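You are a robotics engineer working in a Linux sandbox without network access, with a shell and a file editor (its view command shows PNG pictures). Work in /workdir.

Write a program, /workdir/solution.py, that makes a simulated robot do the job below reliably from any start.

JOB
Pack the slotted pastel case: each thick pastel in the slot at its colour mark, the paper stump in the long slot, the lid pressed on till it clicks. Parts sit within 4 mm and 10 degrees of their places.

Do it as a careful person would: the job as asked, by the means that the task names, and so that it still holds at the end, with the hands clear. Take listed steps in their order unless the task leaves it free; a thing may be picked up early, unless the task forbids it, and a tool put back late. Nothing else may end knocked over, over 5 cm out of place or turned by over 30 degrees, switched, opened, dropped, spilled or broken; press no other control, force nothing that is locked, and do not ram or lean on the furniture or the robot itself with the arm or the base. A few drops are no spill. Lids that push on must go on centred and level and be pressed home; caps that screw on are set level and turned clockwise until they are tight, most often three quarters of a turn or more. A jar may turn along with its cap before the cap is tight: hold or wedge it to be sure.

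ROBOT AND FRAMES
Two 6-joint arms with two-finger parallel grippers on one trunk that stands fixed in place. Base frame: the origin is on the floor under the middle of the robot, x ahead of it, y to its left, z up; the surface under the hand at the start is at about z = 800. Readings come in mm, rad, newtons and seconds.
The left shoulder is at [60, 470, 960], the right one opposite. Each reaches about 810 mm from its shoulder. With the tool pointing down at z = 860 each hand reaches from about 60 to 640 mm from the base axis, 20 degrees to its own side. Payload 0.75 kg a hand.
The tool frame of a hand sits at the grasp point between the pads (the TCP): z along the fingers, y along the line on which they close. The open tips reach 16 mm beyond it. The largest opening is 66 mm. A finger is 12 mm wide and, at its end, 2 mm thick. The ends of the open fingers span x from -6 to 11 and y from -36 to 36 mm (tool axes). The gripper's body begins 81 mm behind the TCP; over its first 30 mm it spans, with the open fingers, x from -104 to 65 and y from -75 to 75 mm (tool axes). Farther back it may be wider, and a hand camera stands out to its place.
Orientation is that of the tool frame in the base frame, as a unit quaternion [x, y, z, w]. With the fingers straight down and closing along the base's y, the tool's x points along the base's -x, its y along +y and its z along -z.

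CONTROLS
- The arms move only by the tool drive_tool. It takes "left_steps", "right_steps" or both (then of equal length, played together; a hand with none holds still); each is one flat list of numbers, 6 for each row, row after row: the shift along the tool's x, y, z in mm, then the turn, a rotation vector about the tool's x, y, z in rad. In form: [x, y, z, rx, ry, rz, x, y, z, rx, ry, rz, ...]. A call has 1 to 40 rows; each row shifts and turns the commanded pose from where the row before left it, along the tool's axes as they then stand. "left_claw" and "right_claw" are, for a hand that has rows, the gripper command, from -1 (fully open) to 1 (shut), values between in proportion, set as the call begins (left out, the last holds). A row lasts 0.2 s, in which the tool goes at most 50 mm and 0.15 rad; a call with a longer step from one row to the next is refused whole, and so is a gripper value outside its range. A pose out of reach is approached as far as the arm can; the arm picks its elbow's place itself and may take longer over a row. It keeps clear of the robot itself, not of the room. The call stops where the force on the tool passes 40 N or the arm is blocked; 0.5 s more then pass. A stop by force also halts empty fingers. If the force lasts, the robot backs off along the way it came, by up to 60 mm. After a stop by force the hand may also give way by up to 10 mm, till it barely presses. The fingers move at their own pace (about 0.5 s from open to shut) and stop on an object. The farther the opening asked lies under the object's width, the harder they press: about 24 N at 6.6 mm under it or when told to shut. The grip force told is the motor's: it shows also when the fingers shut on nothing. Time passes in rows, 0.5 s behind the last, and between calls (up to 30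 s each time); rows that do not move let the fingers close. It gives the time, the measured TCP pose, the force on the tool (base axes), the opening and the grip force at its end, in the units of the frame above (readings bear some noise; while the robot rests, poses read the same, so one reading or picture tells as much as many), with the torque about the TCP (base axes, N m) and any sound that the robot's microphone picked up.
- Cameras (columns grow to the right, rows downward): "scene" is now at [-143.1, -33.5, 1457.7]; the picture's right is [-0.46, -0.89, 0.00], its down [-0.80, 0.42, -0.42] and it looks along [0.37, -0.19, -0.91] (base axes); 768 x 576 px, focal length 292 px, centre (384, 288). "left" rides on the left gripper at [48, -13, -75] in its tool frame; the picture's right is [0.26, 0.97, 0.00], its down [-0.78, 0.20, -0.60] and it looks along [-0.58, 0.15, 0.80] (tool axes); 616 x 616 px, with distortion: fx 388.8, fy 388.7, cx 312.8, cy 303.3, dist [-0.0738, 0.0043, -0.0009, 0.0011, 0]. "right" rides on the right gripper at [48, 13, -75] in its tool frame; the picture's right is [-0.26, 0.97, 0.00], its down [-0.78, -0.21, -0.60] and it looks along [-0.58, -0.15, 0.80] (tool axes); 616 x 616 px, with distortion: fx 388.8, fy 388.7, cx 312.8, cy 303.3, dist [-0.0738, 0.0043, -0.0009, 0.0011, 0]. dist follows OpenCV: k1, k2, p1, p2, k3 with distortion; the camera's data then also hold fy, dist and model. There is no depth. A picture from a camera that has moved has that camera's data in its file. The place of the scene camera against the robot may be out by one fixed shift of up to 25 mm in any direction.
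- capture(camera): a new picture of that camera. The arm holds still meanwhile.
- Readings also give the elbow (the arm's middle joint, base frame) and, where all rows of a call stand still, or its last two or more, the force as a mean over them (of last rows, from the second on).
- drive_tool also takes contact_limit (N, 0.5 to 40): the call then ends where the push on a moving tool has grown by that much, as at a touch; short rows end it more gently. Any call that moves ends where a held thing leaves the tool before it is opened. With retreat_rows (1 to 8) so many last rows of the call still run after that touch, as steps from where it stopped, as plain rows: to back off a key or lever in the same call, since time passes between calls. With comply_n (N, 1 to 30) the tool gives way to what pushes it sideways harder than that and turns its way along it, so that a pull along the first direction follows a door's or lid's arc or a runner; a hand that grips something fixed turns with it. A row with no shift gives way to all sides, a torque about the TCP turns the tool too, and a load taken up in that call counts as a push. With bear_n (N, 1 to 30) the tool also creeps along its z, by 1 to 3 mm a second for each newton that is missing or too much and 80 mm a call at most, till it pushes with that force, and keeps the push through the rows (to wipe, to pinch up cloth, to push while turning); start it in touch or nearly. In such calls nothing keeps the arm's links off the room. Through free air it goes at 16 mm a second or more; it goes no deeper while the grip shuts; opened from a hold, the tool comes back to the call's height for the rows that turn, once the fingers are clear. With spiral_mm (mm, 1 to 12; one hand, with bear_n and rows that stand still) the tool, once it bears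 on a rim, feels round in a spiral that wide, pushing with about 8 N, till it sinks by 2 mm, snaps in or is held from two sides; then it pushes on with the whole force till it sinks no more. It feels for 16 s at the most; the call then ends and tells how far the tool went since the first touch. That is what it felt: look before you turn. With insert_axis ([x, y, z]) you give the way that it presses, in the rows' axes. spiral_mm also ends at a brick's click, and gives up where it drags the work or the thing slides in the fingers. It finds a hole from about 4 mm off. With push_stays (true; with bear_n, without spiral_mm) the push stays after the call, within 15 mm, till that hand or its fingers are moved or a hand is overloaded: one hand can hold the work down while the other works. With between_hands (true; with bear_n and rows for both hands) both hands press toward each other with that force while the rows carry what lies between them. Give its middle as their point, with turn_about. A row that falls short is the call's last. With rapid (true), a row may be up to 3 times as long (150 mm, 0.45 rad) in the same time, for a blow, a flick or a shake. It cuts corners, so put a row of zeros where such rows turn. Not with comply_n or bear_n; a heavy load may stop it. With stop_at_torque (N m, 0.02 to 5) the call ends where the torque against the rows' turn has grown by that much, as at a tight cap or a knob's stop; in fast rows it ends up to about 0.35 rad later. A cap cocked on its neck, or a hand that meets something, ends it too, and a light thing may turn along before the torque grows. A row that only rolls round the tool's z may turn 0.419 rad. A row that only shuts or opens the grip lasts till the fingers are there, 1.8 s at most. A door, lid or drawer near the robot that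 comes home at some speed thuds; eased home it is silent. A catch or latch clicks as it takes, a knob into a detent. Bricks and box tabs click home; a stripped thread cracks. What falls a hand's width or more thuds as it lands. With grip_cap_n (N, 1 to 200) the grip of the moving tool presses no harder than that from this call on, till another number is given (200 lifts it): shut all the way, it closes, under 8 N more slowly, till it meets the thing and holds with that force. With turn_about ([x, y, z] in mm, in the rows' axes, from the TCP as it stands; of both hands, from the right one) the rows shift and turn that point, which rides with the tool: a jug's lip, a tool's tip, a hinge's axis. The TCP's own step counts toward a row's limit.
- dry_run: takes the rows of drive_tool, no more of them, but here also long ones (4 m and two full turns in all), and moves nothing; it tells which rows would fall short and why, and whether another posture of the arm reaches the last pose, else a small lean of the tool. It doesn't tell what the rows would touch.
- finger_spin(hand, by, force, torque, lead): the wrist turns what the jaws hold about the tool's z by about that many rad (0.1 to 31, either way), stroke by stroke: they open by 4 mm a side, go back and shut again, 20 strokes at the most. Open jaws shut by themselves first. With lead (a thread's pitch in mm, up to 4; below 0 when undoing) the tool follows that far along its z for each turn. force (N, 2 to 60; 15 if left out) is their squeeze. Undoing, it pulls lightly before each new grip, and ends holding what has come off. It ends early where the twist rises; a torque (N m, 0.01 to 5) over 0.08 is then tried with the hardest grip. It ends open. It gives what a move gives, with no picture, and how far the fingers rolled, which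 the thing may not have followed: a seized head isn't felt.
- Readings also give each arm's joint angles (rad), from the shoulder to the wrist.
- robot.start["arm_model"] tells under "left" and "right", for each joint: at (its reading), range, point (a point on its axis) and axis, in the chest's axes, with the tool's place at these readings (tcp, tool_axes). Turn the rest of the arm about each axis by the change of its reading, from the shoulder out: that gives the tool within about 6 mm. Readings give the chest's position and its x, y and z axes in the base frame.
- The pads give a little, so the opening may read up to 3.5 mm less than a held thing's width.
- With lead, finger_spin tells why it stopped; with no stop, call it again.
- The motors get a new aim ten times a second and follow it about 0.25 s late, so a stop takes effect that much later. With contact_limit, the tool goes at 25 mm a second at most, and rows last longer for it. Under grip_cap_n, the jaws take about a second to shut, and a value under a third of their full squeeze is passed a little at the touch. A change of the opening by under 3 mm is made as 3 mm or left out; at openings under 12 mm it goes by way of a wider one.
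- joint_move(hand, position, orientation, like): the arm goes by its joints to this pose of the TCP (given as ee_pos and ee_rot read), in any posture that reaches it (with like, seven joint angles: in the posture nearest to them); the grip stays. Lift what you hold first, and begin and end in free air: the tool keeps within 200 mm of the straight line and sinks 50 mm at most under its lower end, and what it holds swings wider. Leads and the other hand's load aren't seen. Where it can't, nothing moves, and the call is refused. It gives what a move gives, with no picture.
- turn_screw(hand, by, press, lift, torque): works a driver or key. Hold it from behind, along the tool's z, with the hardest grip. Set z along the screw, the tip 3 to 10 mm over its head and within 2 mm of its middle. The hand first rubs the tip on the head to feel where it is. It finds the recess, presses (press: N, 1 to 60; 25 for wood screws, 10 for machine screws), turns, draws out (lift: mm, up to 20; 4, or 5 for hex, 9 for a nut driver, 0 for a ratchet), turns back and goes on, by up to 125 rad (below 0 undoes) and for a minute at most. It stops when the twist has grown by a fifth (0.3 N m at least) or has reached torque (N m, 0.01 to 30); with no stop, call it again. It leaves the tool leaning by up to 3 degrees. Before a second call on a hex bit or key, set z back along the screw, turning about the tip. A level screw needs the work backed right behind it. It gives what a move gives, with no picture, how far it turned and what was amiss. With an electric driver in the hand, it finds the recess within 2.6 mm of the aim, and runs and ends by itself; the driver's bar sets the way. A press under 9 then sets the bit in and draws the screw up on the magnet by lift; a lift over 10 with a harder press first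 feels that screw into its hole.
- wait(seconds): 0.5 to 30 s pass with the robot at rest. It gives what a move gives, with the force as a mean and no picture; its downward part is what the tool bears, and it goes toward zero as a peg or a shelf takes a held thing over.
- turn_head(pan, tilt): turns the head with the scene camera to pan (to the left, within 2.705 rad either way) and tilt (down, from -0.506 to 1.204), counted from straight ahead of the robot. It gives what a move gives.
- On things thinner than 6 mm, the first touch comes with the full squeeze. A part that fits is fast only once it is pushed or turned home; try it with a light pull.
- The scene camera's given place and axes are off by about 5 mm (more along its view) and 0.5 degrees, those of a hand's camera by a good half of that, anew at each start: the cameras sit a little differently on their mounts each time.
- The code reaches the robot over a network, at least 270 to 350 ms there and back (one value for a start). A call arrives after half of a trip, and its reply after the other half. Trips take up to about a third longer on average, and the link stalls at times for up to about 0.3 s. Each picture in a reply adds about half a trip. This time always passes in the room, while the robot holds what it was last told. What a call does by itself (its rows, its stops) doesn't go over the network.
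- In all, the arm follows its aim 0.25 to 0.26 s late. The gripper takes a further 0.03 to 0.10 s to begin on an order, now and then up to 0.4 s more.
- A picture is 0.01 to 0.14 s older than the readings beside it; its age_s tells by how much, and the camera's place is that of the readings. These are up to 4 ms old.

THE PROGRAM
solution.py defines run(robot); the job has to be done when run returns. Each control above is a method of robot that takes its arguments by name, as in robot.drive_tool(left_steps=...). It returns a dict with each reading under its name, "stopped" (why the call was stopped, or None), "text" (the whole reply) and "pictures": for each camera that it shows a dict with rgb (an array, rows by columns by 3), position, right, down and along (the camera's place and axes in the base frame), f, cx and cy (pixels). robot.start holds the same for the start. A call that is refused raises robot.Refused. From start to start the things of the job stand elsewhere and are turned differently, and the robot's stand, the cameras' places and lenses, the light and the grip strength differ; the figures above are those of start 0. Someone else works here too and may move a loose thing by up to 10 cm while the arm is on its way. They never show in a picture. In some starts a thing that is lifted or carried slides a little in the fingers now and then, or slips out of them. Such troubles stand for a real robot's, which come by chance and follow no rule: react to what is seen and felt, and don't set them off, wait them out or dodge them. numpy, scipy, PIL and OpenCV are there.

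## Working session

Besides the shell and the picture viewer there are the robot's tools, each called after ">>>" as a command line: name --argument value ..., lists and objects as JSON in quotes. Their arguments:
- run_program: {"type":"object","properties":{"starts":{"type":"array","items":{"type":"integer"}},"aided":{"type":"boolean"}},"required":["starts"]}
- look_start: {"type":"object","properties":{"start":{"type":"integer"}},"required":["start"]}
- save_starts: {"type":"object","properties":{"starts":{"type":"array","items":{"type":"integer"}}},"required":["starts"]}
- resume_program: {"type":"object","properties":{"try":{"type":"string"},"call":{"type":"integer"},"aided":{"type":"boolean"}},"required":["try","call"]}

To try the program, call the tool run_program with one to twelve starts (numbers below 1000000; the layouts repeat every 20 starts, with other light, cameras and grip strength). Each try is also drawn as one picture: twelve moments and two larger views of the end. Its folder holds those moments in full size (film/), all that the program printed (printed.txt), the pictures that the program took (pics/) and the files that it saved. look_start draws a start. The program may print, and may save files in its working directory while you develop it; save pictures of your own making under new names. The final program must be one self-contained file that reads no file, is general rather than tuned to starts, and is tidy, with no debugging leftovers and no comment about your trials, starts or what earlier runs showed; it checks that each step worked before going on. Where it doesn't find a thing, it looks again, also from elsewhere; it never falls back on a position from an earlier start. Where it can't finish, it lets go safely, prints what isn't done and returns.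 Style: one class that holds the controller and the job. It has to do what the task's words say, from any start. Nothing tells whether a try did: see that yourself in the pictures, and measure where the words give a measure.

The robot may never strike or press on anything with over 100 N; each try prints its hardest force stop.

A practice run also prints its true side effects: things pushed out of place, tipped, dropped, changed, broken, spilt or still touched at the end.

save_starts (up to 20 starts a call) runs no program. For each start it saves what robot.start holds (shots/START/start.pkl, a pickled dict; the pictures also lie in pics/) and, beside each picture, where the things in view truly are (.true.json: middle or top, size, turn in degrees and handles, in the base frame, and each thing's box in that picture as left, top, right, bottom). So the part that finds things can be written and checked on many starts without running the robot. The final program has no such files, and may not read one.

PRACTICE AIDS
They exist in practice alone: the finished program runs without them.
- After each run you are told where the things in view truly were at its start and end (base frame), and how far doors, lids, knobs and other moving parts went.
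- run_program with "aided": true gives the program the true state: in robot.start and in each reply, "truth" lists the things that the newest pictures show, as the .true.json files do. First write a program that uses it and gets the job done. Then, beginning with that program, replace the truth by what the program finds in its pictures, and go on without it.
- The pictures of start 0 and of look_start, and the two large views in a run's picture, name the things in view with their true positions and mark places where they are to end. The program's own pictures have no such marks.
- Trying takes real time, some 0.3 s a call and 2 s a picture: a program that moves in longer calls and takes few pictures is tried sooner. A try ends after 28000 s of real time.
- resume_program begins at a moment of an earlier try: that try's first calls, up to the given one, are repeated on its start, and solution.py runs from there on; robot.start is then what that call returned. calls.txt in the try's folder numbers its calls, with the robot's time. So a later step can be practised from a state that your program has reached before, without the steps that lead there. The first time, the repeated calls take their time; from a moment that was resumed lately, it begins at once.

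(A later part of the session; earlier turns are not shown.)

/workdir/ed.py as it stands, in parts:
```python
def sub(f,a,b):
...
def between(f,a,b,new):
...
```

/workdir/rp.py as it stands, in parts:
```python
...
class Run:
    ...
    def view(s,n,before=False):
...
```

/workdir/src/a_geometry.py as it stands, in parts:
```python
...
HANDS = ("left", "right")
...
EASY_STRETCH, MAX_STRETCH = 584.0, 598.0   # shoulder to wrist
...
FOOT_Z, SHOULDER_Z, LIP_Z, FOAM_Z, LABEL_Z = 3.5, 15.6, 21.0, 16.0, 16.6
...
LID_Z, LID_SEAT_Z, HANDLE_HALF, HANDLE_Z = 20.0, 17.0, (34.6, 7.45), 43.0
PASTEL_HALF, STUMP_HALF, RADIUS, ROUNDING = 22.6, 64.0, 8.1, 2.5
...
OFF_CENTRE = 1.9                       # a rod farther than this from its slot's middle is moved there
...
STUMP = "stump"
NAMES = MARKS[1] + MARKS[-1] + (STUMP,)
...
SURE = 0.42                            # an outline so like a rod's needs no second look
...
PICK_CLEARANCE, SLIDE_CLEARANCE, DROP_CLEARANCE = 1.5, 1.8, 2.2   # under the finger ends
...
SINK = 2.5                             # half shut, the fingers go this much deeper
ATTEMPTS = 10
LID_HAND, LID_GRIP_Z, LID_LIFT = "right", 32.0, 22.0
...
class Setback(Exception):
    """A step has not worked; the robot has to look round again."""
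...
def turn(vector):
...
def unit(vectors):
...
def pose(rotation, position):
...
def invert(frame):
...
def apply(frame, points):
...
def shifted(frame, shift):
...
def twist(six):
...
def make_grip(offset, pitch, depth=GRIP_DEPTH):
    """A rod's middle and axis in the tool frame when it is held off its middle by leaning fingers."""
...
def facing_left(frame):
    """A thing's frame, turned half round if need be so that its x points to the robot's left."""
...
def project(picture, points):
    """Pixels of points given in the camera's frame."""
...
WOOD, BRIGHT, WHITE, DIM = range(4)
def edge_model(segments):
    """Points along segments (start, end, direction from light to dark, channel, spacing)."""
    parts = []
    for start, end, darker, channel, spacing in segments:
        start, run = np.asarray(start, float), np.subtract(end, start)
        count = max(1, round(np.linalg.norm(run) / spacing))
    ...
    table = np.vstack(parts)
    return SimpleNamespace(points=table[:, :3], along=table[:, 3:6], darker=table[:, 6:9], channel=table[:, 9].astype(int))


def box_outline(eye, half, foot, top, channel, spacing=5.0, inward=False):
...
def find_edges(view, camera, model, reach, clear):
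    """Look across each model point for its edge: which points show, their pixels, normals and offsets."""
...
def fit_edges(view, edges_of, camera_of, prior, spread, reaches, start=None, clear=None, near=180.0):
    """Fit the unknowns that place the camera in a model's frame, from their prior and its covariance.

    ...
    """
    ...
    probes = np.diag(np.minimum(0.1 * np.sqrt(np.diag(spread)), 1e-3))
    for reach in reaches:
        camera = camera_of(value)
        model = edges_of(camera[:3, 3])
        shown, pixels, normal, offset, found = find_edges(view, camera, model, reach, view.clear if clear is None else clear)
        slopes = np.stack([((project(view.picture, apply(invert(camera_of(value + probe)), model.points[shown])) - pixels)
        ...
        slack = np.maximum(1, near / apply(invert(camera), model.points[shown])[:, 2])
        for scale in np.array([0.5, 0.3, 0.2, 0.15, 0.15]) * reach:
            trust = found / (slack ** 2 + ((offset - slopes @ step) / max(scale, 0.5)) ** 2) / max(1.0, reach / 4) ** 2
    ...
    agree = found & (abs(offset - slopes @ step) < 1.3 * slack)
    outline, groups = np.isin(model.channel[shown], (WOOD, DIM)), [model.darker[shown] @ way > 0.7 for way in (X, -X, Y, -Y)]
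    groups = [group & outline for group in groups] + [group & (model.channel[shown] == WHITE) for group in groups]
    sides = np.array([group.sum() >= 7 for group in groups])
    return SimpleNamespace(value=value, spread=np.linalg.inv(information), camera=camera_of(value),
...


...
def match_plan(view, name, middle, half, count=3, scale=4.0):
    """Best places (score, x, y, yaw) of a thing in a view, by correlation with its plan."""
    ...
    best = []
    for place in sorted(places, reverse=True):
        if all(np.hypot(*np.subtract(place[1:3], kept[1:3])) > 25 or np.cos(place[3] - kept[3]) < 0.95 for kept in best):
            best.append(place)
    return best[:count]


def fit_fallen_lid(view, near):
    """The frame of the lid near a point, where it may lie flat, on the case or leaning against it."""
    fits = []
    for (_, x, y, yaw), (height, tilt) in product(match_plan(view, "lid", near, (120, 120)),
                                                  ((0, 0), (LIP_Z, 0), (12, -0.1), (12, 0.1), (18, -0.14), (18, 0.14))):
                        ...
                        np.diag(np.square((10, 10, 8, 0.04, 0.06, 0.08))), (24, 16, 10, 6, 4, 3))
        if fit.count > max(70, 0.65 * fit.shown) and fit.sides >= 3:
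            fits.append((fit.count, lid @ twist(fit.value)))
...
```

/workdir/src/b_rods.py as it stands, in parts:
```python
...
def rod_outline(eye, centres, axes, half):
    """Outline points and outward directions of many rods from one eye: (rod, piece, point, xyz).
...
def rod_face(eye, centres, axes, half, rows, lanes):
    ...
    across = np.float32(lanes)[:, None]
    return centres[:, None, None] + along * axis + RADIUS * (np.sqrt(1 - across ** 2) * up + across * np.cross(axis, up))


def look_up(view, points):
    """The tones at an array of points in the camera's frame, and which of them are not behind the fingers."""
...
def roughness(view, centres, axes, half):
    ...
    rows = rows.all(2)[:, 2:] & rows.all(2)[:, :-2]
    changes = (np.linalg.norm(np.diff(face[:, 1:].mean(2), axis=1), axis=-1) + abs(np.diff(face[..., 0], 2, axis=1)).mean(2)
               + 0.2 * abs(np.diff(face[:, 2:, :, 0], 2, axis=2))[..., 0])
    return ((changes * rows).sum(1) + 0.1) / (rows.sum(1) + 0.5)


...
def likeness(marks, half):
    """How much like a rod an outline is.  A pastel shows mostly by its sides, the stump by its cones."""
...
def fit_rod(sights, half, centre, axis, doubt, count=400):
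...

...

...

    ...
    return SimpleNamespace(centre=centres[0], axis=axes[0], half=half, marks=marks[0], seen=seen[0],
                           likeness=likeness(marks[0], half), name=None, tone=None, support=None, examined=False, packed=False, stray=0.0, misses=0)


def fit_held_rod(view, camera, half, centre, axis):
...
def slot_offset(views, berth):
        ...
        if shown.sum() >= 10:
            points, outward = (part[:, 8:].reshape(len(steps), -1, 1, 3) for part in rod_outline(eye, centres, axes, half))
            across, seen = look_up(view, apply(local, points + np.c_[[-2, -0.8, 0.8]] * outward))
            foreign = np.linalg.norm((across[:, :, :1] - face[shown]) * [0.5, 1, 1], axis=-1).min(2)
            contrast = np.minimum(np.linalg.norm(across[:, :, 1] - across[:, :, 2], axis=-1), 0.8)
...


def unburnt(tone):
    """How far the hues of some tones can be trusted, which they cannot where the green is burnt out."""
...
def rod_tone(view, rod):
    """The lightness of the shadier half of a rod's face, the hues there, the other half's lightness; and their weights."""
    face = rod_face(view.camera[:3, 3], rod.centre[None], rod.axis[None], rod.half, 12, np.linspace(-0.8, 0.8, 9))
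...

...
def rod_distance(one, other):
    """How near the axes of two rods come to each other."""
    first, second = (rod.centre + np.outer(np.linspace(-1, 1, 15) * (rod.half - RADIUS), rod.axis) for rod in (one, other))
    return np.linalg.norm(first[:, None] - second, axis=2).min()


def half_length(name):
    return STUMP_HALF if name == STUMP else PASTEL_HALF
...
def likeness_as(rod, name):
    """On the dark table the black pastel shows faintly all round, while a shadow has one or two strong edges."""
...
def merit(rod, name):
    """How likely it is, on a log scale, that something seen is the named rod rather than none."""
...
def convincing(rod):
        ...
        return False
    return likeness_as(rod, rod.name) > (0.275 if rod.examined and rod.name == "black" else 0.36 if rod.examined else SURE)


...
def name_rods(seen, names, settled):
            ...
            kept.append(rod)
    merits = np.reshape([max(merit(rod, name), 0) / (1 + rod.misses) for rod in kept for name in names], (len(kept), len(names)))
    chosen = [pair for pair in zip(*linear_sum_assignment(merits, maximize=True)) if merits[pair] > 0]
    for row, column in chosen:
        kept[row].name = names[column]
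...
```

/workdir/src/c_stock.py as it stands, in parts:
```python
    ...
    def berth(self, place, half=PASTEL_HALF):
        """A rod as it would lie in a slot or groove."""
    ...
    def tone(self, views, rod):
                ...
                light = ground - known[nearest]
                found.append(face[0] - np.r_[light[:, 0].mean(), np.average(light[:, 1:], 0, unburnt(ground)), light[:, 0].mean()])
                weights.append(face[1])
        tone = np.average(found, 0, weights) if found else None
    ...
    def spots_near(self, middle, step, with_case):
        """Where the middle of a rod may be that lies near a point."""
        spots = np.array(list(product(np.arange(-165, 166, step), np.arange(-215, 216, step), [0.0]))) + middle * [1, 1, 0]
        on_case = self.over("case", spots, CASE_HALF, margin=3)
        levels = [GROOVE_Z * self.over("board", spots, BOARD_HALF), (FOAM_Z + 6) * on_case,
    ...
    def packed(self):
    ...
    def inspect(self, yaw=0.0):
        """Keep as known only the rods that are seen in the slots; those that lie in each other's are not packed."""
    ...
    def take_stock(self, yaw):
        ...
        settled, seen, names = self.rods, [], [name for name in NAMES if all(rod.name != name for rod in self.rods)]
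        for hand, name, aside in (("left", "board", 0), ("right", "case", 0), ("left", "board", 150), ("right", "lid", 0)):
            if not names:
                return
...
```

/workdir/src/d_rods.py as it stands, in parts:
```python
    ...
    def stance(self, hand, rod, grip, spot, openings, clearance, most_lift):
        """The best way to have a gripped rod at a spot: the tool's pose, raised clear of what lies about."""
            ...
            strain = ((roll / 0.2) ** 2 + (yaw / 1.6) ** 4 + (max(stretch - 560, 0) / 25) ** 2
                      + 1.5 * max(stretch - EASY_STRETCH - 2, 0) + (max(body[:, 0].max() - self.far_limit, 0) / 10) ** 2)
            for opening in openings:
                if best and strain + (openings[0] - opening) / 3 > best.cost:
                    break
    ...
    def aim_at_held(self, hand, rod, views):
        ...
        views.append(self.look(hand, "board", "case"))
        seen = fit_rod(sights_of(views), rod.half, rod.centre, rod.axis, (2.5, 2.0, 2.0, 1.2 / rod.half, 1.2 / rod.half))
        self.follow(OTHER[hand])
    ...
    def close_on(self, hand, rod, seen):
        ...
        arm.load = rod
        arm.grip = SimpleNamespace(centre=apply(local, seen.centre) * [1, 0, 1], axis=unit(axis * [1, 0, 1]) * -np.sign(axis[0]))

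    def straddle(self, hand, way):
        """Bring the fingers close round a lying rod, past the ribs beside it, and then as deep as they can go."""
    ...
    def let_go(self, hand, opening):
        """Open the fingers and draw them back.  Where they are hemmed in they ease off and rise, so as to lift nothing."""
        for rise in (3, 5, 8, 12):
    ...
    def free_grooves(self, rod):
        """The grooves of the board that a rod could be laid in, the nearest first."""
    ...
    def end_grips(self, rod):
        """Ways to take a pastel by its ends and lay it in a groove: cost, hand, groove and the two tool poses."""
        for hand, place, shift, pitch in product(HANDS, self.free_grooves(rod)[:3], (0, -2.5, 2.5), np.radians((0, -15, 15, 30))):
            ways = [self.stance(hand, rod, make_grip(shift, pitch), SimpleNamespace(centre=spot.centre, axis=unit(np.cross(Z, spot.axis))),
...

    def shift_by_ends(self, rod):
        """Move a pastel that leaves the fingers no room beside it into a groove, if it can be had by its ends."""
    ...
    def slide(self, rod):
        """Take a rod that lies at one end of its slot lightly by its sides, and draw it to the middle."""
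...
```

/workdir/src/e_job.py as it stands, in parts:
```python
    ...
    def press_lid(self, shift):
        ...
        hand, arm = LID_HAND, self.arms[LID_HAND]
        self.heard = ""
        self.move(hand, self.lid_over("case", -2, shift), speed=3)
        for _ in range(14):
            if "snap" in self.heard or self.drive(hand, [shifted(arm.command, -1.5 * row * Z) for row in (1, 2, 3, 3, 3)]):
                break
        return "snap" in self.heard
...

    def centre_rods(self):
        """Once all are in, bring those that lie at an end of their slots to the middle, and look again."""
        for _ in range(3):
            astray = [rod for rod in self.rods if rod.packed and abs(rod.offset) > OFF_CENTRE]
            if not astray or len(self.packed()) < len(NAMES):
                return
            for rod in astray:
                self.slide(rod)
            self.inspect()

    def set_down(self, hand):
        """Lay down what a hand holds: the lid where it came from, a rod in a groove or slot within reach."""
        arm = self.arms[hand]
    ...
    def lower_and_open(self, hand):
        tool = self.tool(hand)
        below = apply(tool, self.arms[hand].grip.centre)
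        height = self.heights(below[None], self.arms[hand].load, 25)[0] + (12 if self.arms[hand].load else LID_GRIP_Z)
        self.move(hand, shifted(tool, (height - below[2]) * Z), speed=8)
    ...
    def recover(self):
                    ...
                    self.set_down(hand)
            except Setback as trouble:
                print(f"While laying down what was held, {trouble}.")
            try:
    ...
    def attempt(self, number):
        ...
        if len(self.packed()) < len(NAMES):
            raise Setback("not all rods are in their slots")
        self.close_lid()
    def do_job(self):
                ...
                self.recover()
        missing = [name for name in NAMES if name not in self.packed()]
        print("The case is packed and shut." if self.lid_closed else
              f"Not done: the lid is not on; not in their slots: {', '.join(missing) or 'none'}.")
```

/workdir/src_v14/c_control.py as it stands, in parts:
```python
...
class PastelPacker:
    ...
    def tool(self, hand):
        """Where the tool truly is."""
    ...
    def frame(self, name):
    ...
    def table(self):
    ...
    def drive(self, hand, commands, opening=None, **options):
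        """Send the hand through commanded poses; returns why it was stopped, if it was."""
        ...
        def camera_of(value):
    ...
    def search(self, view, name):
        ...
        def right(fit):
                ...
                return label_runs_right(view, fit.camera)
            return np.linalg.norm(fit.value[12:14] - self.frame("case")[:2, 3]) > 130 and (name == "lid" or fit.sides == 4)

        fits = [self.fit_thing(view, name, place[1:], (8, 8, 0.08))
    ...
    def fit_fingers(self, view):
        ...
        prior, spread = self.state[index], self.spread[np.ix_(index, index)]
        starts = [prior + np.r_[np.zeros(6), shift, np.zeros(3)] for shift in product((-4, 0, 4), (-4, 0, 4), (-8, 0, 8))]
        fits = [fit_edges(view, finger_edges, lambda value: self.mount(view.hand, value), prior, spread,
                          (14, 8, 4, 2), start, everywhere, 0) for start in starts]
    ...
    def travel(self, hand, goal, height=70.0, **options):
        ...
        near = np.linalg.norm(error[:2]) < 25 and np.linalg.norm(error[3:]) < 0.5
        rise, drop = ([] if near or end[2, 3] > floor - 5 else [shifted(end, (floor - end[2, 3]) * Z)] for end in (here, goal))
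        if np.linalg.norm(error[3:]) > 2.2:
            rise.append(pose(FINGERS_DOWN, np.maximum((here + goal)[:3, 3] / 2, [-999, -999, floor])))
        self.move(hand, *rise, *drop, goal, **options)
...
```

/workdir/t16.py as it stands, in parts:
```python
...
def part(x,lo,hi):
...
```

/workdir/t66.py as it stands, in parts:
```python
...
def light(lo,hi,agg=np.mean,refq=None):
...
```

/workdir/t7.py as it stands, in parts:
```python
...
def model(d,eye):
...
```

```bash
cd /workdir && python3 - <<'EOF'
from ed import *
A,B,C,S,D,E='a_geometry.py','b_rods.py','c_control.py','c_stock.py','d_rods.py','e_job.py'
sub(A,'''    return SimpleNamespace(points=table[:, :3], along=table[:, 3:6], darker=table[:, 6:9], channel=table[:, 9].astype(int))
''','''    return SimpleNamespace(points=table[:, :3], along=table[:, 3:6], darker=table[:, 6:9],
                           channel=table[:, 9].astype(int))
''')
sub(A,'''    for reach in reaches:
        camera = camera_of(value)
''','''    clear = view.clear if clear is None else clear
    for reach in reaches:
        camera = camera_of(value)
''')
between(A,'        shown, pixels, normal, offset, found = find_edges(view','        for scale in np.array','''        shown, pixels, normal, offset, found = find_edges(view, camera, model, reach, clear)
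        points = model.points[shown]
        slopes = np.stack([((project(view.picture, apply(invert(camera_of(value + probe)), points)) - pixels)
                            * normal).sum(1) / probe.sum() for probe in probes], 1)
        step = np.zeros(len(value))
        slack = np.maximum(1, near / apply(invert(camera), points)[:, 2])
''')
sub(A,'''    outline, groups = np.isin(model.channel[shown], (WOOD, DIM)), [model.darker[shown] @ way > 0.7 for way in (X, -X, Y, -Y)]
    groups = [group & outline for group in groups] + [group & (model.channel[shown] == WHITE) for group in groups]
''','''    outline, marks = np.isin(model.channel[shown], (WOOD, DIM)), model.channel[shown] == WHITE
    groups = [kind & (model.darker[shown] @ way > 0.7) for kind in (outline, marks) for way in (X, -X, Y, -Y)]
''')
sub(A,'''        if all(np.hypot(*np.subtract(place[1:3], kept[1:3])) > 25 or np.cos(place[3] - kept[3]) < 0.95 for kept in best):
''','''        if all(np.hypot(*np.subtract(place, kept)[1:3]) > 25 or np.cos(place[3] - kept[3]) < 0.95 for kept in best):
''')
between(A,'    fits = []\n    for (_, x, y, yaw), (height, tilt)','        if fit.count > max(70','''    fits, rests = [], ((0, 0), (LIP_Z, 0), (12, -0.1), (12, 0.1), (18, -0.14), (18, 0.14))
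    spread = np.diag(np.square((10, 10, 8, 0.04, 0.06, 0.08)))
    for (_, x, y, yaw), (height, tilt) in product(match_plan(view, "lid", near, (120, 120)), rests):
        lid = facing_left(pose(turn(yaw * Z), [x, y, near[2] - LID_Z]))
        fit = fit_edges(view, lid_edges, lambda value: invert(lid @ twist(value)) @ view.camera,
                        [0, 0, height, 0, tilt, 0], spread, (24, 16, 10, 6, 4, 3))
''')
sub(B,'''    return centres[:, None, None] + along * axis + RADIUS * (np.sqrt(1 - across ** 2) * up + across * np.cross(axis, up))
''','''    radial = np.sqrt(1 - across ** 2) * up + across * np.cross(axis, up)
    return centres[:, None, None] + along * axis + RADIUS * radial
''')
sub(B,'''    changes = (np.linalg.norm(np.diff(face[:, 1:].mean(2), axis=1), axis=-1) + abs(np.diff(face[..., 0], 2, axis=1)).mean(2)
''','''    changes = (np.linalg.norm(np.diff(face[:, 1:].mean(2), axis=1), axis=-1)
               + abs(np.diff(face[..., 0], 2, axis=1)).mean(2)
''')
sub(B,'''                           likeness=likeness(marks[0], half), name=None, tone=None, support=None, examined=False, packed=False, stray=0.0, misses=0)
''','''                           likeness=likeness(marks[0], half), name=None, tone=None, support=None,
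                           examined=False, packed=False, stray=0.0, misses=0)
''')
sub(B,'''            points, outward = (part[:, 8:].reshape(len(steps), -1, 1, 3) for part in rod_outline(eye, centres, axes, half))
            across, seen = look_up(view, apply(local, points + np.c_[[-2, -0.8, 0.8]] * outward))
''','''            ends, outward = np.array(rod_outline(eye, centres, axes, half))[:, :, 8:].reshape(2, len(steps), -1, 1, 3)
            across, seen = look_up(view, apply(local, ends + np.c_[[-2, -0.8, 0.8]] * outward))
''')
sub(B,'''    """The lightness of the shadier half of a rod's face, the hues there, the other half's lightness; and their weights."""''',
 '''    """The lightness and the hues of the shadier half of a rod's face, the other half's lightness; and their weights."""''')
sub(B,'''    first, second = (rod.centre + np.outer(np.linspace(-1, 1, 15) * (rod.half - RADIUS), rod.axis) for rod in (one, other))
''','''    steps = np.linspace(-1, 1, 15)
    first, second = (rod.centre + np.outer(steps * (rod.half - RADIUS), rod.axis) for rod in (one, other))
''')
sub(B,'''    return likeness_as(rod, rod.name) > (0.275 if rod.examined and rod.name == "black" else 0.36 if rod.examined else SURE)
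''','''    enough = SURE if not rod.examined else 0.275 if rod.name == "black" else 0.36
    return likeness_as(rod, rod.name) > enough
''')
sub(B,'''    merits = np.reshape([max(merit(rod, name), 0) / (1 + rod.misses) for rod in kept for name in names], (len(kept), len(names)))
''','''    merits = np.reshape([max(merit(rod, name), 0) / (1 + rod.misses) for rod in kept for name in names],
                        (len(kept), len(names)))
''')
sub(C,'''                tool = self.tool(hand)
                arm.load.centre, arm.load.axis, arm.load.support = apply(tool, arm.grip.centre), tool[:3, :3] @ arm.grip.axis, None
''','''                tool, rod = self.tool(hand), arm.load
                rod.centre, rod.axis, rod.support = apply(tool, arm.grip.centre), tool[:3, :3] @ arm.grip.axis, None
''')
sub(C,'''            return np.linalg.norm(fit.value[12:14] - self.frame("case")[:2, 3]) > 130 and (name == "lid" or fit.sides == 4)
''','''            off_case = np.linalg.norm(fit.value[12:14] - self.frame("case")[:2, 3]) > 130
            return off_case and (name == "lid" or fit.sides == 4)
''')
sub(C,'''        starts = [prior + np.r_[np.zeros(6), shift, np.zeros(3)] for shift in product((-4, 0, 4), (-4, 0, 4), (-8, 0, 8))]
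''','''        starts = [prior + np.pad(shift, (6, 3)) for shift in product((-4, 0, 4), (-4, 0, 4), (-8, 0, 8))]
''')
sub(C,'''        rise, drop = ([] if near or end[2, 3] > floor - 5 else [shifted(end, (floor - end[2, 3]) * Z)] for end in (here, goal))
''','''        rise, drop = ([] if near or end[2, 3] > floor - 5 else [shifted(end, (floor - end[2, 3]) * Z)]
                      for end in (here, goal))
''')
sub(S,'''                found.append(face[0] - np.r_[light[:, 0].mean(), np.average(light[:, 1:], 0, unburnt(ground)), light[:, 0].mean()])
''','''                lightness, hues = light[:, 0].mean(), np.average(light[:, 1:], 0, unburnt(ground))
                found.append(face[0] - np.r_[lightness, hues, lightness])
''')
sub(S,'''        spots = np.array(list(product(np.arange(-165, 166, step), np.arange(-215, 216, step), [0.0]))) + middle * [1, 1, 0]
''','''        spots = np.array(list(product(range(-165, 166, step), range(-215, 216, step), [0]))) + middle * [1, 1, 0]
''')
sub(S,'''        for hand, name, aside in (("left", "board", 0), ("right", "case", 0), ("left", "board", 150), ("right", "lid", 0)):
''','''        areas = (("left", "board", 0), ("right", "case", 0), ("left", "board", 150), ("right", "lid", 0))
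        for hand, name, aside in areas:
''')
sub(D,'''                      + 1.5 * max(stretch - EASY_STRETCH - 2, 0) + (max(body[:, 0].max() - self.far_limit, 0) / 10) ** 2)
''','''                      + 1.5 * max(stretch - EASY_STRETCH - 2, 0)
                      + (max(body[:, 0].max() - self.far_limit, 0) / 10) ** 2)
''')
sub(D,'''(2.5, 2.0, 2.0, 1.2 / rod.half, 1.2 / rod.half))''','''(2.5, 2, 2, 1.2 / rod.half, 1.2 / rod.half))''')
sub(D,'''        arm.grip = SimpleNamespace(centre=apply(local, seen.centre) * [1, 0, 1], axis=unit(axis * [1, 0, 1]) * -np.sign(axis[0]))
''','''        arm.grip = SimpleNamespace(centre=apply(local, seen.centre) * [1, 0, 1],
                                   axis=unit(axis * [1, 0, 1]) * -np.sign(axis[0]))
''')
sub(D,'''"""Open the fingers and draw them back.  Where they are hemmed in they ease off and rise, so as to lift nothing."""''','''"""Open the fingers and draw them back.  If hemmed in they ease off and rise, so as to lift nothing."""''')
between(D,'        for hand, place, shift, pitch in product(HANDS, self.free_grooves','    def shift_by_ends','''        def crosswise(spot):
            return SimpleNamespace(centre=spot.centre, axis=unit(np.cross(Z, spot.axis)))

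        for hand, place, shift, pitch in product(HANDS, self.free_grooves(rod)[:3], (0, -2.5, 2.5),
                                                 np.radians((0, -15, 15, 30))):
            start, end = (self.stance(hand, rod, make_grip(shift, pitch), crosswise(spot), (62,), PICK_CLEARANCE, 3.5)
                          for spot in (rod, self.berth(place)))
            if start and end and start.lift < 4:
                yield start.cost + end.cost + abs(shift) / 2 + (pitch / 0.4) ** 2, hand, place, start.tool, end.tool

''')
sub(E,'''            if "snap" in self.heard or self.drive(hand, [shifted(arm.command, -1.5 * row * Z) for row in (1, 2, 3, 3, 3)]):
''','''            deeper = [shifted(arm.command, -depth * Z) for depth in (1.5, 3, 4.5, 4.5, 4.5)]
            if "snap" in self.heard or self.drive(hand, deeper):
''')
sub(A,'ATTEMPTS = 10','ATTEMPTS = 12')
sub(E,'''            except Setback as trouble:
                print(f"Setback: {trouble}.")''','''            except (Setback, np.linalg.LinAlgError, cv2.error) as trouble:
                print(f"Setback: {trouble}.")''')
EOF
for f in src/[a-e]_*.py; do awk -v f=$f 'length>120{print f":"FNR": "$0}' $f; done; grep -n "rod\b.*\")$\|} rod" src/[a-e]_*.py | grep -n "f\"" | cut -c1-170
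```

```text
1:src/d_rods.py:78:            raise Setback(f"the {rod.name} rod or its place is out of reach")
2:src/d_rods.py:137:            raise Setback(f"the {self.arms[hand].load.name} rod slipped out of the {hand} hand")
3:src/d_rods.py:147:            raise Setback(f"the {hand} hand missed the {rod.name} rod")
4:src/d_rods.py:185:                raise Setback(f"the {rod.name} rod has got out of reach")
5:src/d_rods.py:196:            raise Setback(f"the {rod.name} rod is not where it was")
6:src/d_rods.py:216:            raise Setback(f"the {rod.name} rod has slid too far to be handed over")
7:src/d_rods.py:246:        raise Setback(f"the {arm.load.name} rod could not be brought over its place")
8:src/d_rods.py:297:            raise Setback(f"the {hand} hand missed the ends of the {rod.name} rod")
9:src/d_rods.py:313:                raise Setback(f"the {rod.name} rod does not seem to lie in its slot")
10:src/e_job.py:139:                raise Setback(f"there is no room to put the {loose[0].name} rod aside")
```

```bash
cd /workdir && python3 - <<'EOF'
from ed import *
import re
for f in ('src/d_rods.py','src/e_job.py'):
    s=open(f).read(); s=re.sub(r'the \{([\w.\[\]]+)\.name\} rod',r'the {title(\1.name)}',s); open(f,'w').write(s)
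sub('b_rods.py','''def half_length(name):''','''def title(name):
    return "paper stump" if name == STUMP else f"{name} pastel"


def half_length(name):''')
sub('e_job.py',"""', '.join(missing) or 'none'""","""', '.join(missing) or 'none'""")
sub('e_job.py',"missing = [name for name in NAMES if name not in self.packed()]","missing = [title(name) for name in NAMES if name not in self.packed()]")
sub('e_job.py','Setback("not all rods are in their slots")','Setback("not everything is in its slot")')
between('e_job.py','    def centre_rods','    def set_down','''    def centre_rods(self):
        """Once all are in, bring those that lie at an end of their slots to the middle, and look again."""
        while self.centrings < CENTRINGS and len(self.packed()) == len(NAMES):
            astray = [rod for rod in self.rods if abs(rod.offset) > OFF_CENTRE]
            if not astray:
                return
            self.centrings += 1
            for rod in astray:
                self.slide(rod)
            self.inspect()

''')
sub('a_geometry.py','ATTEMPTS = 12','ATTEMPTS, CENTRINGS = 12, 4')
sub('c_control.py','''        self.heard = ""
        self.lid_closed''','''        self.centrings = 0
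        self.heard = ""
        self.lid_closed''')
EOF
for f in src/[a-e]_*.py; do awk -v f=$f 'length>120{print f":"FNR": "$0}' $f; done; grep -n "title(" src/[a-e]_*.py | wc -l; ./build.sh src/z_run.py && OMP_NUM_THREADS=1 timeout 300 python3 t75.py runs/014_start149 runs/014_start174
```

```text
12
Traceback (most recent call last):
  File "/workdir/t75.py", line 21, in <module>
    sw=[(n,b.name) for n,b in zip(got,sort_pale(rods)) if b.name!=n]
                                      ~~~~~~~~~^^^^^^
TypeError: sort_pale() missing 1 required positional argument: 'loyalty'
```

>>> run_program --starts '[181,183,189,192,194,196]' --aided true

```text
start 181: the program ran to its end; ended at 1388 s after 786 calls; force stops 0; side effects: none; picture: runs/016_start181/film.png
truly, at the start (base frame, mm): slotted pastel case middle [431.0, -140.0, 810.0], turned -84.0 degrees; thick cream pastel middle [358.0, 107.0, 814.0], turned -9.0 degrees; thick yellow pastel middle [456.0, 249.0, 814.0], turned -9.0 degrees; thick pink pastel middle [431.0, 95.0, 814.0], turned -9.0 degrees; thick orange pastel middle [383.0, 261.0, 814.0], turned -9.0 degrees; thick red pastel middle [377.0, 223.0, 814.0], turned -9.0 degrees; thick brown pastel middle [330.0, 150.0, 814.0], turned 176.0 degrees; thick white pastel middle [443.0, 173.0, 814.0], turned -9.0 degrees; thick grey pastel middle [450.0, 211.0, 814.0], turned -9.0 degrees; thick teal pastel middle [370.0, 184.0, 814.0], turned -9.0 degrees; thick blue pastel middle [352.0, 69.0, 814.0], turned -9.0 degrees; thick purple pastel middle [437.0, 134.0, 814.0], turned -9.0 degrees; thick black pastel middle [425.0, 57.0, 814.0], turned -9.0 degrees; thick paper stump middle [426.0, 296.0, 814.0], turned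 -9.0 degrees; pastel case lid middle [416.0, -467.0, 821.0], turned 100.0 degrees; ribbed sorting board middle [407.0, 178.0, 805.0], turned -99.0 degrees
truly, at the end (base frame, mm): slotted pastel case middle [432.0, -140.0, 810.0], turned -83.0 degrees; pastel case lid middle [432.0, -140.0, 838.0], turned 97.0 degrees; ribbed sorting board middle [408.0, 178.0, 805.0], turned -100.0 degrees; cream pastel middle [588.0, -374.0, 807.0], turned -52.0 degrees; graphite stick middle [571.0, -141.0, 803.0], turned 122.0 degrees; blank pastel card middle [655.0, 295.0, 803.0], turned -88.0 degrees; oak moulding sample middle [580.0, -95.0, 805.0], turned 108.0 degrees; sunset painting middle [681.0, -352.0, 808.0], turned -63.0 degrees; walnut moulding sample middle [626.0, -99.0, 805.0], turned 108.0 degrees; blending stump middle [625.0, 71.0, 805.0], turned -6.0 degrees; microfibre cloth middle [680.0, 523.0, 811.0], its own corners [[598.0, 601.0, 803.0], [596.0, 591.0, 809.0], [584.0, 585.0, 812.0], [605.0, 602.0, 820.0]], 27% lying open; sanding block middle [672.0, -104.0, 810.0], turned -89.0 degrees; fixative pump middle [720.0, 125.0, 996.0], slid to -0.0 (shut 0.0, open 6.0)
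truly, parts that move: fixative pump slides from 0 (shut) to 6 (open) mm: -0 at the start, -0 to -0 on the way, -0 at the end
The case is packed and shut.
cpu 121 pics 181 clock 1387

start 183: the program ran to its end; ended at 1891 s after 1029 calls; force stops 0; side effects: none; picture: runs/016_start183/film.png
truly, at the start (base frame, mm): slotted pastel case middle [491.0, -133.0, 810.0], turned -93.0 degrees; thick cream pastel middle [443.0, 114.0, 814.0], turned 11.0 degrees; thick yellow pastel middle [486.0, 281.0, 814.0], turned 11.0 degrees; thick pink pastel middle [515.0, 128.0, 814.0], turned 11.0 degrees; thick orange pastel middle [414.0, 268.0, 814.0], turned 11.0 degrees; thick red pastel middle [421.0, 229.0, 814.0], turned 11.0 degrees; thick brown pastel middle [435.0, 153.0, 814.0], turned 11.0 degrees; thick white pastel middle [500.0, 205.0, 814.0], turned 11.0 degrees; thick grey pastel middle [493.0, 243.0, 814.0], turned 11.0 degrees; thick teal pastel middle [428.0, 191.0, 814.0], turned 11.0 degrees; thick blue pastel middle [450.0, 76.0, 814.0], turned 11.0 degrees; thick purple pastel middle [508.0, 166.0, 814.0], turned 11.0 degrees; thick black pastel middle [522.0, 90.0, 814.0], turned 11.0 degrees; thick paper stump middle [442.0, 315.0, 814.0], turned 11.0 degrees; pastel case lid middle [479.0, -444.0, 821.0], turned -101.0 degrees; ribbed sorting board middle [464.0, 198.0, 805.0], turned -79.0 degrees
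truly, at the end (base frame, mm): slotted pastel case middle [492.0, -133.0, 810.0], turned -93.0 degrees; thick cream pastel middle [457.0, -22.0, 817.0], turned -3.0 degrees; thick yellow pastel middle [456.0, -59.0, 817.0], turned -3.0 degrees; thick pink pastel middle [452.0, -96.0, 817.0], turned 0.0 degrees; thick orange pastel middle [452.0, -130.0, 817.0], turned -4.0 degrees; thick red pastel middle [449.0, -165.0, 817.0], turned -1.0 degrees; thick brown pastel middle [447.0, -202.0, 818.0], turned -3.0 degrees; pastel case lid middle [492.0, -133.0, 838.0], turned -93.0 degrees; ribbed sorting board middle [465.0, 197.0, 805.0], turned -81.0 degrees; cream pastel middle [638.0, -374.0, 807.0], turned -52.0 degrees; graphite stick middle [621.0, -141.0, 803.0], turned 122.0 degrees; oak moulding sample middle [630.0, -95.0, 805.0], turned 108.0 degrees; blank pastel card middle [705.0, 295.0, 803.0], turned -88.0 degrees; sunset painting middle [731.0, -352.0, 808.0], turned -63.0 degrees
Setback: the cream pastel has slid too far to be handed over.
Setback: the brown pastel does not seem to lie in its slot.
The case is packed and shut.
cpu 242 pics 261 clock 1890

start 189: the program ran to its end; ended at 1501 s after 846 calls; force stops 0; side effects: none; picture: runs/016_start189/film.png
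truly, at the start (base frame, mm): slotted pastel case middle [534.0, -107.0, 810.0], turned -93.0 degrees; thick cream pastel middle [453.0, 159.0, 814.0], turned -4.0 degrees; thick yellow pastel middle [538.0, 309.0, 814.0], turned -4.0 degrees; thick pink pastel middle [597.0, 147.0, 808.0], turned 79.0 degrees; thick orange pastel middle [465.0, 314.0, 814.0], turned -4.0 degrees; thick red pastel middle [461.0, 275.0, 814.0], turned -4.0 degrees; thick brown pastel middle [456.0, 198.0, 814.0], turned -4.0 degrees; thick white pastel middle [532.0, 231.0, 814.0], turned -4.0 degrees; thick grey pastel middle [535.0, 270.0, 814.0], turned -4.0 degrees; thick teal pastel middle [458.0, 237.0, 814.0], turned -4.0 degrees; thick blue pastel middle [429.0, 85.0, 811.0], turned -66.0 degrees; thick purple pastel middle [530.0, 192.0, 814.0], turned -4.0 degrees; thick black pastel middle [523.0, 114.0, 814.0], turned -4.0 degrees; thick paper stump middle [504.0, 352.0, 814.0], turned -4.0 degrees; pastel case lid middle [528.0, -414.0, 821.0], turned -94.0 degrees; ribbed sorting board middle [495.0, 234.0, 805.0], turned -94.0 degrees
truly, at the end (base frame, mm): slotted pastel case middle [534.0, -108.0, 810.0], turned -93.0 degrees; thick cream pastel middle [500.0, 3.0, 817.0], turned -4.0 degrees; thick yellow pastel middle [498.0, -34.0, 817.0], turned -1.0 degrees; thick pink pastel middle [497.0, -68.0, 817.0], turned -3.0 degrees; thick orange pastel middle [495.0, -106.0, 817.0], turned 2.0 degrees; thick red pastel middle [493.0, -144.0, 817.0], turned -3.0 degrees; thick brown pastel middle [490.0, -178.0, 818.0], turned 0.0 degrees; pastel case lid middle [534.0, -108.0, 838.0], turned -93.0 degrees; ribbed sorting board middle [496.0, 234.0, 805.0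], turned -95.0 degrees; cream pastel middle [688.0, -324.0, 807.0], turned -52.0 degrees
!! 178 stopped in row 3 (right hand): the held thing left the tool; the commanded pose is now the measured one
Setback: the right arm was stopped: stopped in row 3 (right hand): the held thing left the tool; the commanded pose is now the measured one.
The case is packed and shut.
cpu 138 pics 204 clock 1501

start 192: the program ran to its end; ended at 1302 s after 758 calls; force stops 0; side effects: none; picture: runs/016_start192/film.png
truly, at the start (base frame, mm): slotted pastel case middle [402.0, -106.0, 810.0], turned 84.0 degrees; thick cream pastel middle [373.0, 137.0, 814.0], turned 0.0 degrees; thick yellow pastel middle [499.0, 289.0, 811.0], turned -4.0 degrees; thick pink pastel middle [447.0, 137.0, 814.0], turned 0.0 degrees; thick orange pastel middle [373.0, 293.0, 814.0], turned 0.0 degrees; thick red pastel middle [373.0, 254.0, 814.0], turned 0.0 degrees; thick brown pastel middle [373.0, 176.0, 814.0], turned 0.0 degrees; thick white pastel middle [447.0, 215.0, 814.0], turned 0.0 degrees; thick grey pastel middle [447.0, 254.0, 814.0], turned 0.0 degrees; thick teal pastel middle [323.0, 220.0, 808.0], turned -99.0 degrees; thick blue pastel middle [373.0, 98.0, 814.0], turned 0.0 degrees; thick purple pastel middle [447.0, 176.0, 814.0], turned 0.0 degrees; thick black pastel middle [500.0, 81.0, 808.0], turned -118.0 degrees; thick paper stump middle [410.0, 334.0, 814.0], turned 0.0 degrees; pastel case lid middle [431.0, -417.0, 821.0], turned -86.0 degrees; ribbed sorting board middle [410.0, 215.0, 805.0], turned -90.0 degrees
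truly, at the end (base frame, mm): slotted pastel case middle [402.0, -106.0, 810.0], turned 84.0 degrees; thick grey pastel middle [356.0, -171.0, 817.0], turned -7.0 degrees; thick teal pastel middle [358.0, -139.0, 817.0], turned 174.0 degrees; thick blue pastel middle [361.0, -102.0, 817.0], turned -6.0 degrees; thick purple pastel middle [368.0, -65.0, 817.0], turned -8.0 degrees; thick black pastel middle [369.0, -30.0, 817.0], turned 176.0 degrees; pastel case lid middle [402.0, -106.0, 838.0], turned -96.0 degrees; ribbed sorting board middle [411.0, 213.0, 805.0], turned -90.0 degrees; cream pastel middle [588.0, -324.0, 807.0], turned -52.0 degrees; blank pastel card middle [655.0, 345.0, 803.0], turned -88.0 degrees; graphite stick middle [571.0, -91.0, 803.0], turned 122.0 degrees; sunset painting middle [681.0, -302.0, 808.0], turned -63.0 degrees; blending stump middle [625.0, 121.0, 805.0], turned -6.0 degrees; oak moulding sample middle [580.0, -45.0, 805.0], turned 108.0 degrees; pencil middle [640.0, 95.0, 804.0], turned 3.0 degrees; fixative pump middle [720.0, 175.0, 996.0], slid to -0.0 (shut 0.0, open 6.0)
truly, parts that move: fixative pump slides from 0 (shut) to 6 (open) mm: -0 at the start, -0 to -0 on the way, -0 at the end
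The case is packed and shut.
cpu 122 pics 180 clock 1302

start 194: the program ran to its end; ended at 1466 s after 841 calls; force stops 0; side effects: none; picture: runs/016_start194/film.png
truly, at the start (base frame, mm): slotted pastel case middle [487.0, -195.0, 810.0], turned 86.0 degrees; thick cream pastel middle [450.0, 27.0, 814.0], turned 2.0 degrees; thick yellow pastel middle [517.0, 186.0, 814.0], turned 2.0 degrees; thick pink pastel middle [524.0, 30.0, 814.0], turned 2.0 degrees; thick orange pastel middle [443.0, 183.0, 814.0], turned 2.0 degrees; thick red pastel middle [445.0, 144.0, 814.0], turned 2.0 degrees; thick brown pastel middle [448.0, 66.0, 814.0], turned 2.0 degrees; thick white pastel middle [520.0, 108.0, 814.0], turned 2.0 degrees; thick grey pastel middle [519.0, 147.0, 814.0], turned 2.0 degrees; thick teal pastel middle [446.0, 105.0, 814.0], turned 2.0 degrees; thick blue pastel middle [451.0, -12.0, 814.0], turned 2.0 degrees; thick purple pastel middle [522.0, 69.0, 814.0], turned 2.0 degrees; thick black pastel middle [525.0, -9.0, 814.0], turned 2.0 degrees; thick paper stump middle [478.0, 225.0, 814.0], turned 2.0 degrees; pastel case lid middle [506.0, -502.0, 821.0], turned 84.0 degrees; ribbed sorting board middle [483.0, 106.0, 805.0], turned -88.0 degrees
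truly, at the end (base frame, mm): slotted pastel case middle [487.0, -195.0, 810.0], turned 86.0 degrees; thick grey pastel middle [441.0, -265.0, 817.0], turned -4.0 degrees; thick teal pastel middle [445.0, -229.0, 817.0], turned -4.0 degrees; thick blue pastel middle [446.0, -191.0, 817.0], turned -4.0 degrees; thick purple pastel middle [450.0, -154.0, 817.0], turned -4.0 degrees; thick black pastel middle [452.0, -119.0, 818.0], turned -5.0 degrees; pastel case lid middle [487.0, -195.0, 838.0], turned 86.0 degrees; ribbed sorting board middle [483.0, 107.0, 805.0], turned -88.0 degrees; graphite stick middle [671.0, -191.0, 803.0], turned 122.0 degrees; cream pastel middle [688.0, -424.0, 807.0], turned -52.0 degrees; oak moulding sample middle [680.0, -145.0, 805.0], turned 108.0 degrees
The case is packed and shut.
cpu 145 pics 201 clock 1466

start 196: the program ran to its end; ended at 980 s after 614 calls; force stops 0; side effects: none; picture: runs/016_start196/film.png
truly, at the start (base frame, mm): slotted pastel case middle [534.0, -44.0, 810.0], turned -83.0 degrees; thick cream pastel middle [470.0, 204.0, 814.0], turned 2.0 degrees; thick yellow pastel middle [600.0, 314.0, 808.0], turned 90.0 degrees; thick pink pastel middle [544.0, 207.0, 814.0], turned 2.0 degrees; thick orange pastel middle [466.0, 360.0, 814.0], turned 2.0 degrees; thick red pastel middle [467.0, 321.0, 814.0], turned 2.0 degrees; thick brown pastel middle [469.0, 243.0, 814.0], turned 2.0 degrees; thick white pastel middle [541.0, 285.0, 814.0], turned 2.0 degrees; thick grey pastel middle [541.0, 324.0, 814.0], turned 2.0 degrees; thick teal pastel middle [468.0, 282.0, 814.0], turned 2.0 degrees; thick blue pastel middle [471.0, 165.0, 814.0], turned 2.0 degrees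; thick purple pastel middle [543.0, 245.0, 814.0], turned 2.0 degrees; thick black pastel middle [545.0, 168.0, 814.0], turned 2.0 degrees; thick paper stump middle [501.0, 402.0, 814.0], turned 2.0 degrees; pastel case lid middle [547.0, -356.0, 821.0], turned -92.0 degrees; ribbed sorting board middle [505.0, 283.0, 805.0], turned -88.0 degrees
truly, at the end (base frame, mm): slotted pastel case middle [534.0, -44.0, 810.0], turned -83.0 degrees; thick cream pastel middle [470.0, 204.0, 814.0], turned 2.0 degrees; thick yellow pastel middle [600.0, 314.0, 808.0], turned 90.0 degrees; thick pink pastel middle [544.0, 207.0, 814.0], turned 2.0 degrees; thick orange pastel middle [466.0, 360.0, 814.0], turned 2.0 degrees; thick red pastel middle [467.0, 321.0, 814.0], turned 2.0 degrees; thick brown pastel middle [469.0, 243.0, 814.0], turned 2.0 degrees; thick white pastel middle [541.0, 285.0, 814.0], turned 2.0 degrees; thick grey pastel middle [541.0, 324.0, 814.0], turned 2.0 degrees; thick teal pastel middle [468.0, 282.0, 814.0], turned 2.0 degrees; thick blue pastel middle [471.0, 165.0, 814.0], turned 2.0 degrees; thick purple pastel middle [543.0, 245.0, 814.0], turned 2.0 degrees; thick black pastel middle [545.0, 168.0, 814.0], turned 2.0 degrees; pastel case lid middle [547.0, -356.0, 821.0], turned -92.0 degrees; ribbed sorting board middle [505.0, 283.0, 805.0], turned -88.0 degrees; cream pastel middle [688.0, -274.0, 807.0], turned -52.0 degrees
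Setback: the board was not found.
Setback: the board was not found.
Setback: the board was not found.
Setback: the board was not found.
Setback: the board was not found.
Setback: the board was not found.
Setback: the board was not found.
Setback: the board was not found.
Setback: the board was not found.
Setback: the board was not found.
Setback: the board was not found.
Setback: the board was not found.
Not done: the lid is not on; not in their slots: white pastel, grey pastel, teal pastel, blue pastel, purple pastel, black pastel, cream pastel, yellow pastel, pink pastel, orange pastel, red pastel, brown pastel, paper stump.
cpu 90 pics 324 clock 980
```

```bash
cd /workdir && for r in 181 183 189 192 194; do echo == $r; grep -E "offsets|slide|recover|moved case|fingers|slid " runs/016_start$r/events.txt | cut -c1-150; done; timeout 200 python3 t51.py runs/016_* | grep -v "^ " | cut -c1-200
```

```text
== 181
[71 t477] fingers left 21 26.2
[80 t566] fingers left 21 26.2
[85 t608] slid right [5.2 0.5 0.2] -1
[161 t1199] offsets whi-0.5 gre-1.8 tea+2.2 blu+0.0 pur-0.8 bla+1.5 cre-0.2 yel-2.5 pin+0.0 ora-5.0 red+0.5 bro-1.5 stu-1.5
[161 t1199] slide teal 2.25
[162 t1229] slide yellow -2.5
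[163 t1256] slide orange -5.0
[172 t1300] offsets whi-0.5 gre-1.5 tea-1.8 blu+0.0 pur-0.5 bla+1.5 cre-0.2 yel-0.8 pin+0.0 ora+0.8 red+0.5 bro-1.2 stu-1.5
== 183
[55 t310] slid right [-3.5  0.7  0.8] 0
[104 t701] slid left [-13.    0.2   0.2] 2
[105 t706] recover 16.2 66.0
[121 t779] offsets whi+1.5 gre-2.2 tea+0.8 blu+2.5 pur+1.5 bla+1.2 cre-1.8
[142 t957] fingers left 21 26.5
[169 t1203] fingers left 21 26.2
[179 t1291] recover 29.8 66.0
[190 t1335] offsets whi+1.2 gre-2.5 tea+0.0 blu+2.2 pur+1.2 bla+1.5 cre-2.2 yel+3.8 pin-1.5 ora+2.0 red-0.2
[227 t1595] offsets whi+1.0 gre-2.8 tea+0.0 blu+2.0 pur+1.2 bla+1.2 cre-2.2 yel+4.5 pin-1.5 ora+2.0 red-0.5 bro+0.2 stu+0.5
[227 t1595] slide grey -2.75
[228 t1625] slide blue 2.0
[229 t1648] slide cream -2.25
[230 t1673] slide yellow 4.5
[231 t1695] slide orange 2.0
[243 t1758] offsets whi+0.8 gre-0.8 tea+0.0 blu+0.0 pur+1.2 bla+1.0 cre-0.5 yel-3.5 pin-1.8 ora+0.2 red-0.5 bro+0.2 stu+0.2
[243 t1758] slide yellow -3.5
[252 t1806] offsets whi+1.0 gre-0.5 tea+0.2 blu+0.0 pur+1.2 bla+1.2 cre-0.2 yel+1.0 pin-1.5 ora+0.2 red-0.5 bro+0.2 stu+0.2
== 189
[38 t165] moved case [-2.  -2.  -0.2] 104 115
[67 t424] moved case [-0.9  2.8 -0.2] 203 220
[176 t1281] offsets whi+0.5 gre-0.5 tea-1.8 blu-0.8 pur+2.5 bla-2.0 cre-0.2 yel-0.5 pin+0.0 ora+1.2 red+0.0 bro-0.5 stu-0.2
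[176 t1281] slide purple 2.5
[177 t1310] fingers right 0 10.5
[177 t1314] slide black -2.0
[178 t1335] recover 29.8 0.0
[186 t1363] offsets whi+0.5 gre-0.5 tea-1.5 blu-0.8 pur+2.5 bla-1.5 cre-0.5 yel-0.2 pin+0.5 ora+1.2 red+0.0 bro-0.2 stu+0.2
[186 t1363] slide purple 2.5
[195 t1421] offsets whi+0.5 gre-0.5 tea-1.8 blu-0.8 pur-0.5 bla-1.5 cre-0.2 yel-0.8 pin+0.0 ora+1.0 red+0.0 bro-0.5 stu+0.0
== 192
[36 t150] slid left [ 4.1 -0.1 -0.4] 0
[160 t1136] offsets whi+2.5 gre-0.5 tea+0.8 blu+1.5 pur-1.2 bla+0.0 cre+0.8 yel-2.8 pin-0.2 ora-2.2 red-1.2 bro-1.2 stu-1.0
[160 t1136] slide white 2.5
[161 t1169] slide yellow -2.75
[162 t1187] slide orange -2.25
[171 t1227] offsets whi+0.0 gre-0.5 tea+0.8 blu+1.5 pur-1.2 bla+0.0 cre+0.8 yel+1.2 pin+0.0 ora+1.0 red-1.2 bro-1.0 stu-0.8
== 194
[164 t1201] offsets whi+0.2 gre+0.8 tea-1.0 blu+1.5 pur-0.5 bla+3.5 cre-1.0 yel-0.8 pin+2.0 ora+1.2 red-0.8 bro-0.5 stu-0.2
[164 t1201] slide black 3.5
[165 t1237] slide pink 2.0
[166 t1256] fingers right 0 0.0
[174 t1279] offsets whi+0.0 gre+0.8 tea-1.2 blu+1.5 pur-0.5 bla-1.8 cre-1.0 yel-0.2 pin+2.5 ora+1.2 red-0.8 bro-0.2 stu-0.2
[174 t1279] slide pink 2.5
[183 t1330] offsets whi+0.0 gre+0.8 tea-1.2 blu+1.2 pur-0.5 bla-2.0 cre-1.0 yel-0.2 pin+0.0 ora+1.2 red-0.8 bro-0.2 stu+0.0
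[183 t1330] slide black -2.0
[192 t1389] offsets whi+0.0 gre+0.5 tea-1.5 blu+1.2 pur-0.8 bla-0.5 cre-1.0 yel-0.8 pin+0.0 ora+1.0 red-0.8 bro-0.5 stu+0.0
runs/016_start181 wh+0.6/0 gr-0.7/0 te-1.5/0 bl+0.2/0 pu-0.5/0 bl+1.3/0 cr+2.1/0 ye+0.5/0 pi+1.5/0 or+1.7/0 re+1.5/0 br-1.0/1 st-2.1/0
runs/016_start183 wh+0.5/1 gr+0.4/0 te-0.8/0 bl-0.1/0 pu+1.0/0 bl+0.8/1 cr+0.3/0 ye+1.2/0 pi-0.9/0 or+0.9/0 re-0.3/0 br-0.3/1 st+0.6/0
runs/016_start189 wh-0.7/0 gr+0.2/0 te-2.9/0 bl-1.1/0 pu-0.2/1 bl-1.3/0 cr+0.2/0 ye+0.2/0 pi-0.0/0 or+0.9/0 re+0.9/0 br-1.3/1 st+0.6/0
runs/016_start192 wh-1.1/0 gr-1.0/0 te+0.3/0 bl+1.2/0 pu-1.9/0 bl+0.8/0 cr+0.6/0 ye+0.4/0 pi+0.0/0 or-0.1/0 re-1.7/1 br-0.8/1 st-0.7/0
runs/016_start194 wh+0.6/0 gr+1.0/0 te-0.5/0 bl+2.2/0 pu-0.2/0 bl+0.1/1 cr+0.4/0 ye-0.2/0 pi+0.5/0 or+0.9/0 re-0.5/1 br-0.1/1 st-0.4/0
runs/016_start196 no truth
```

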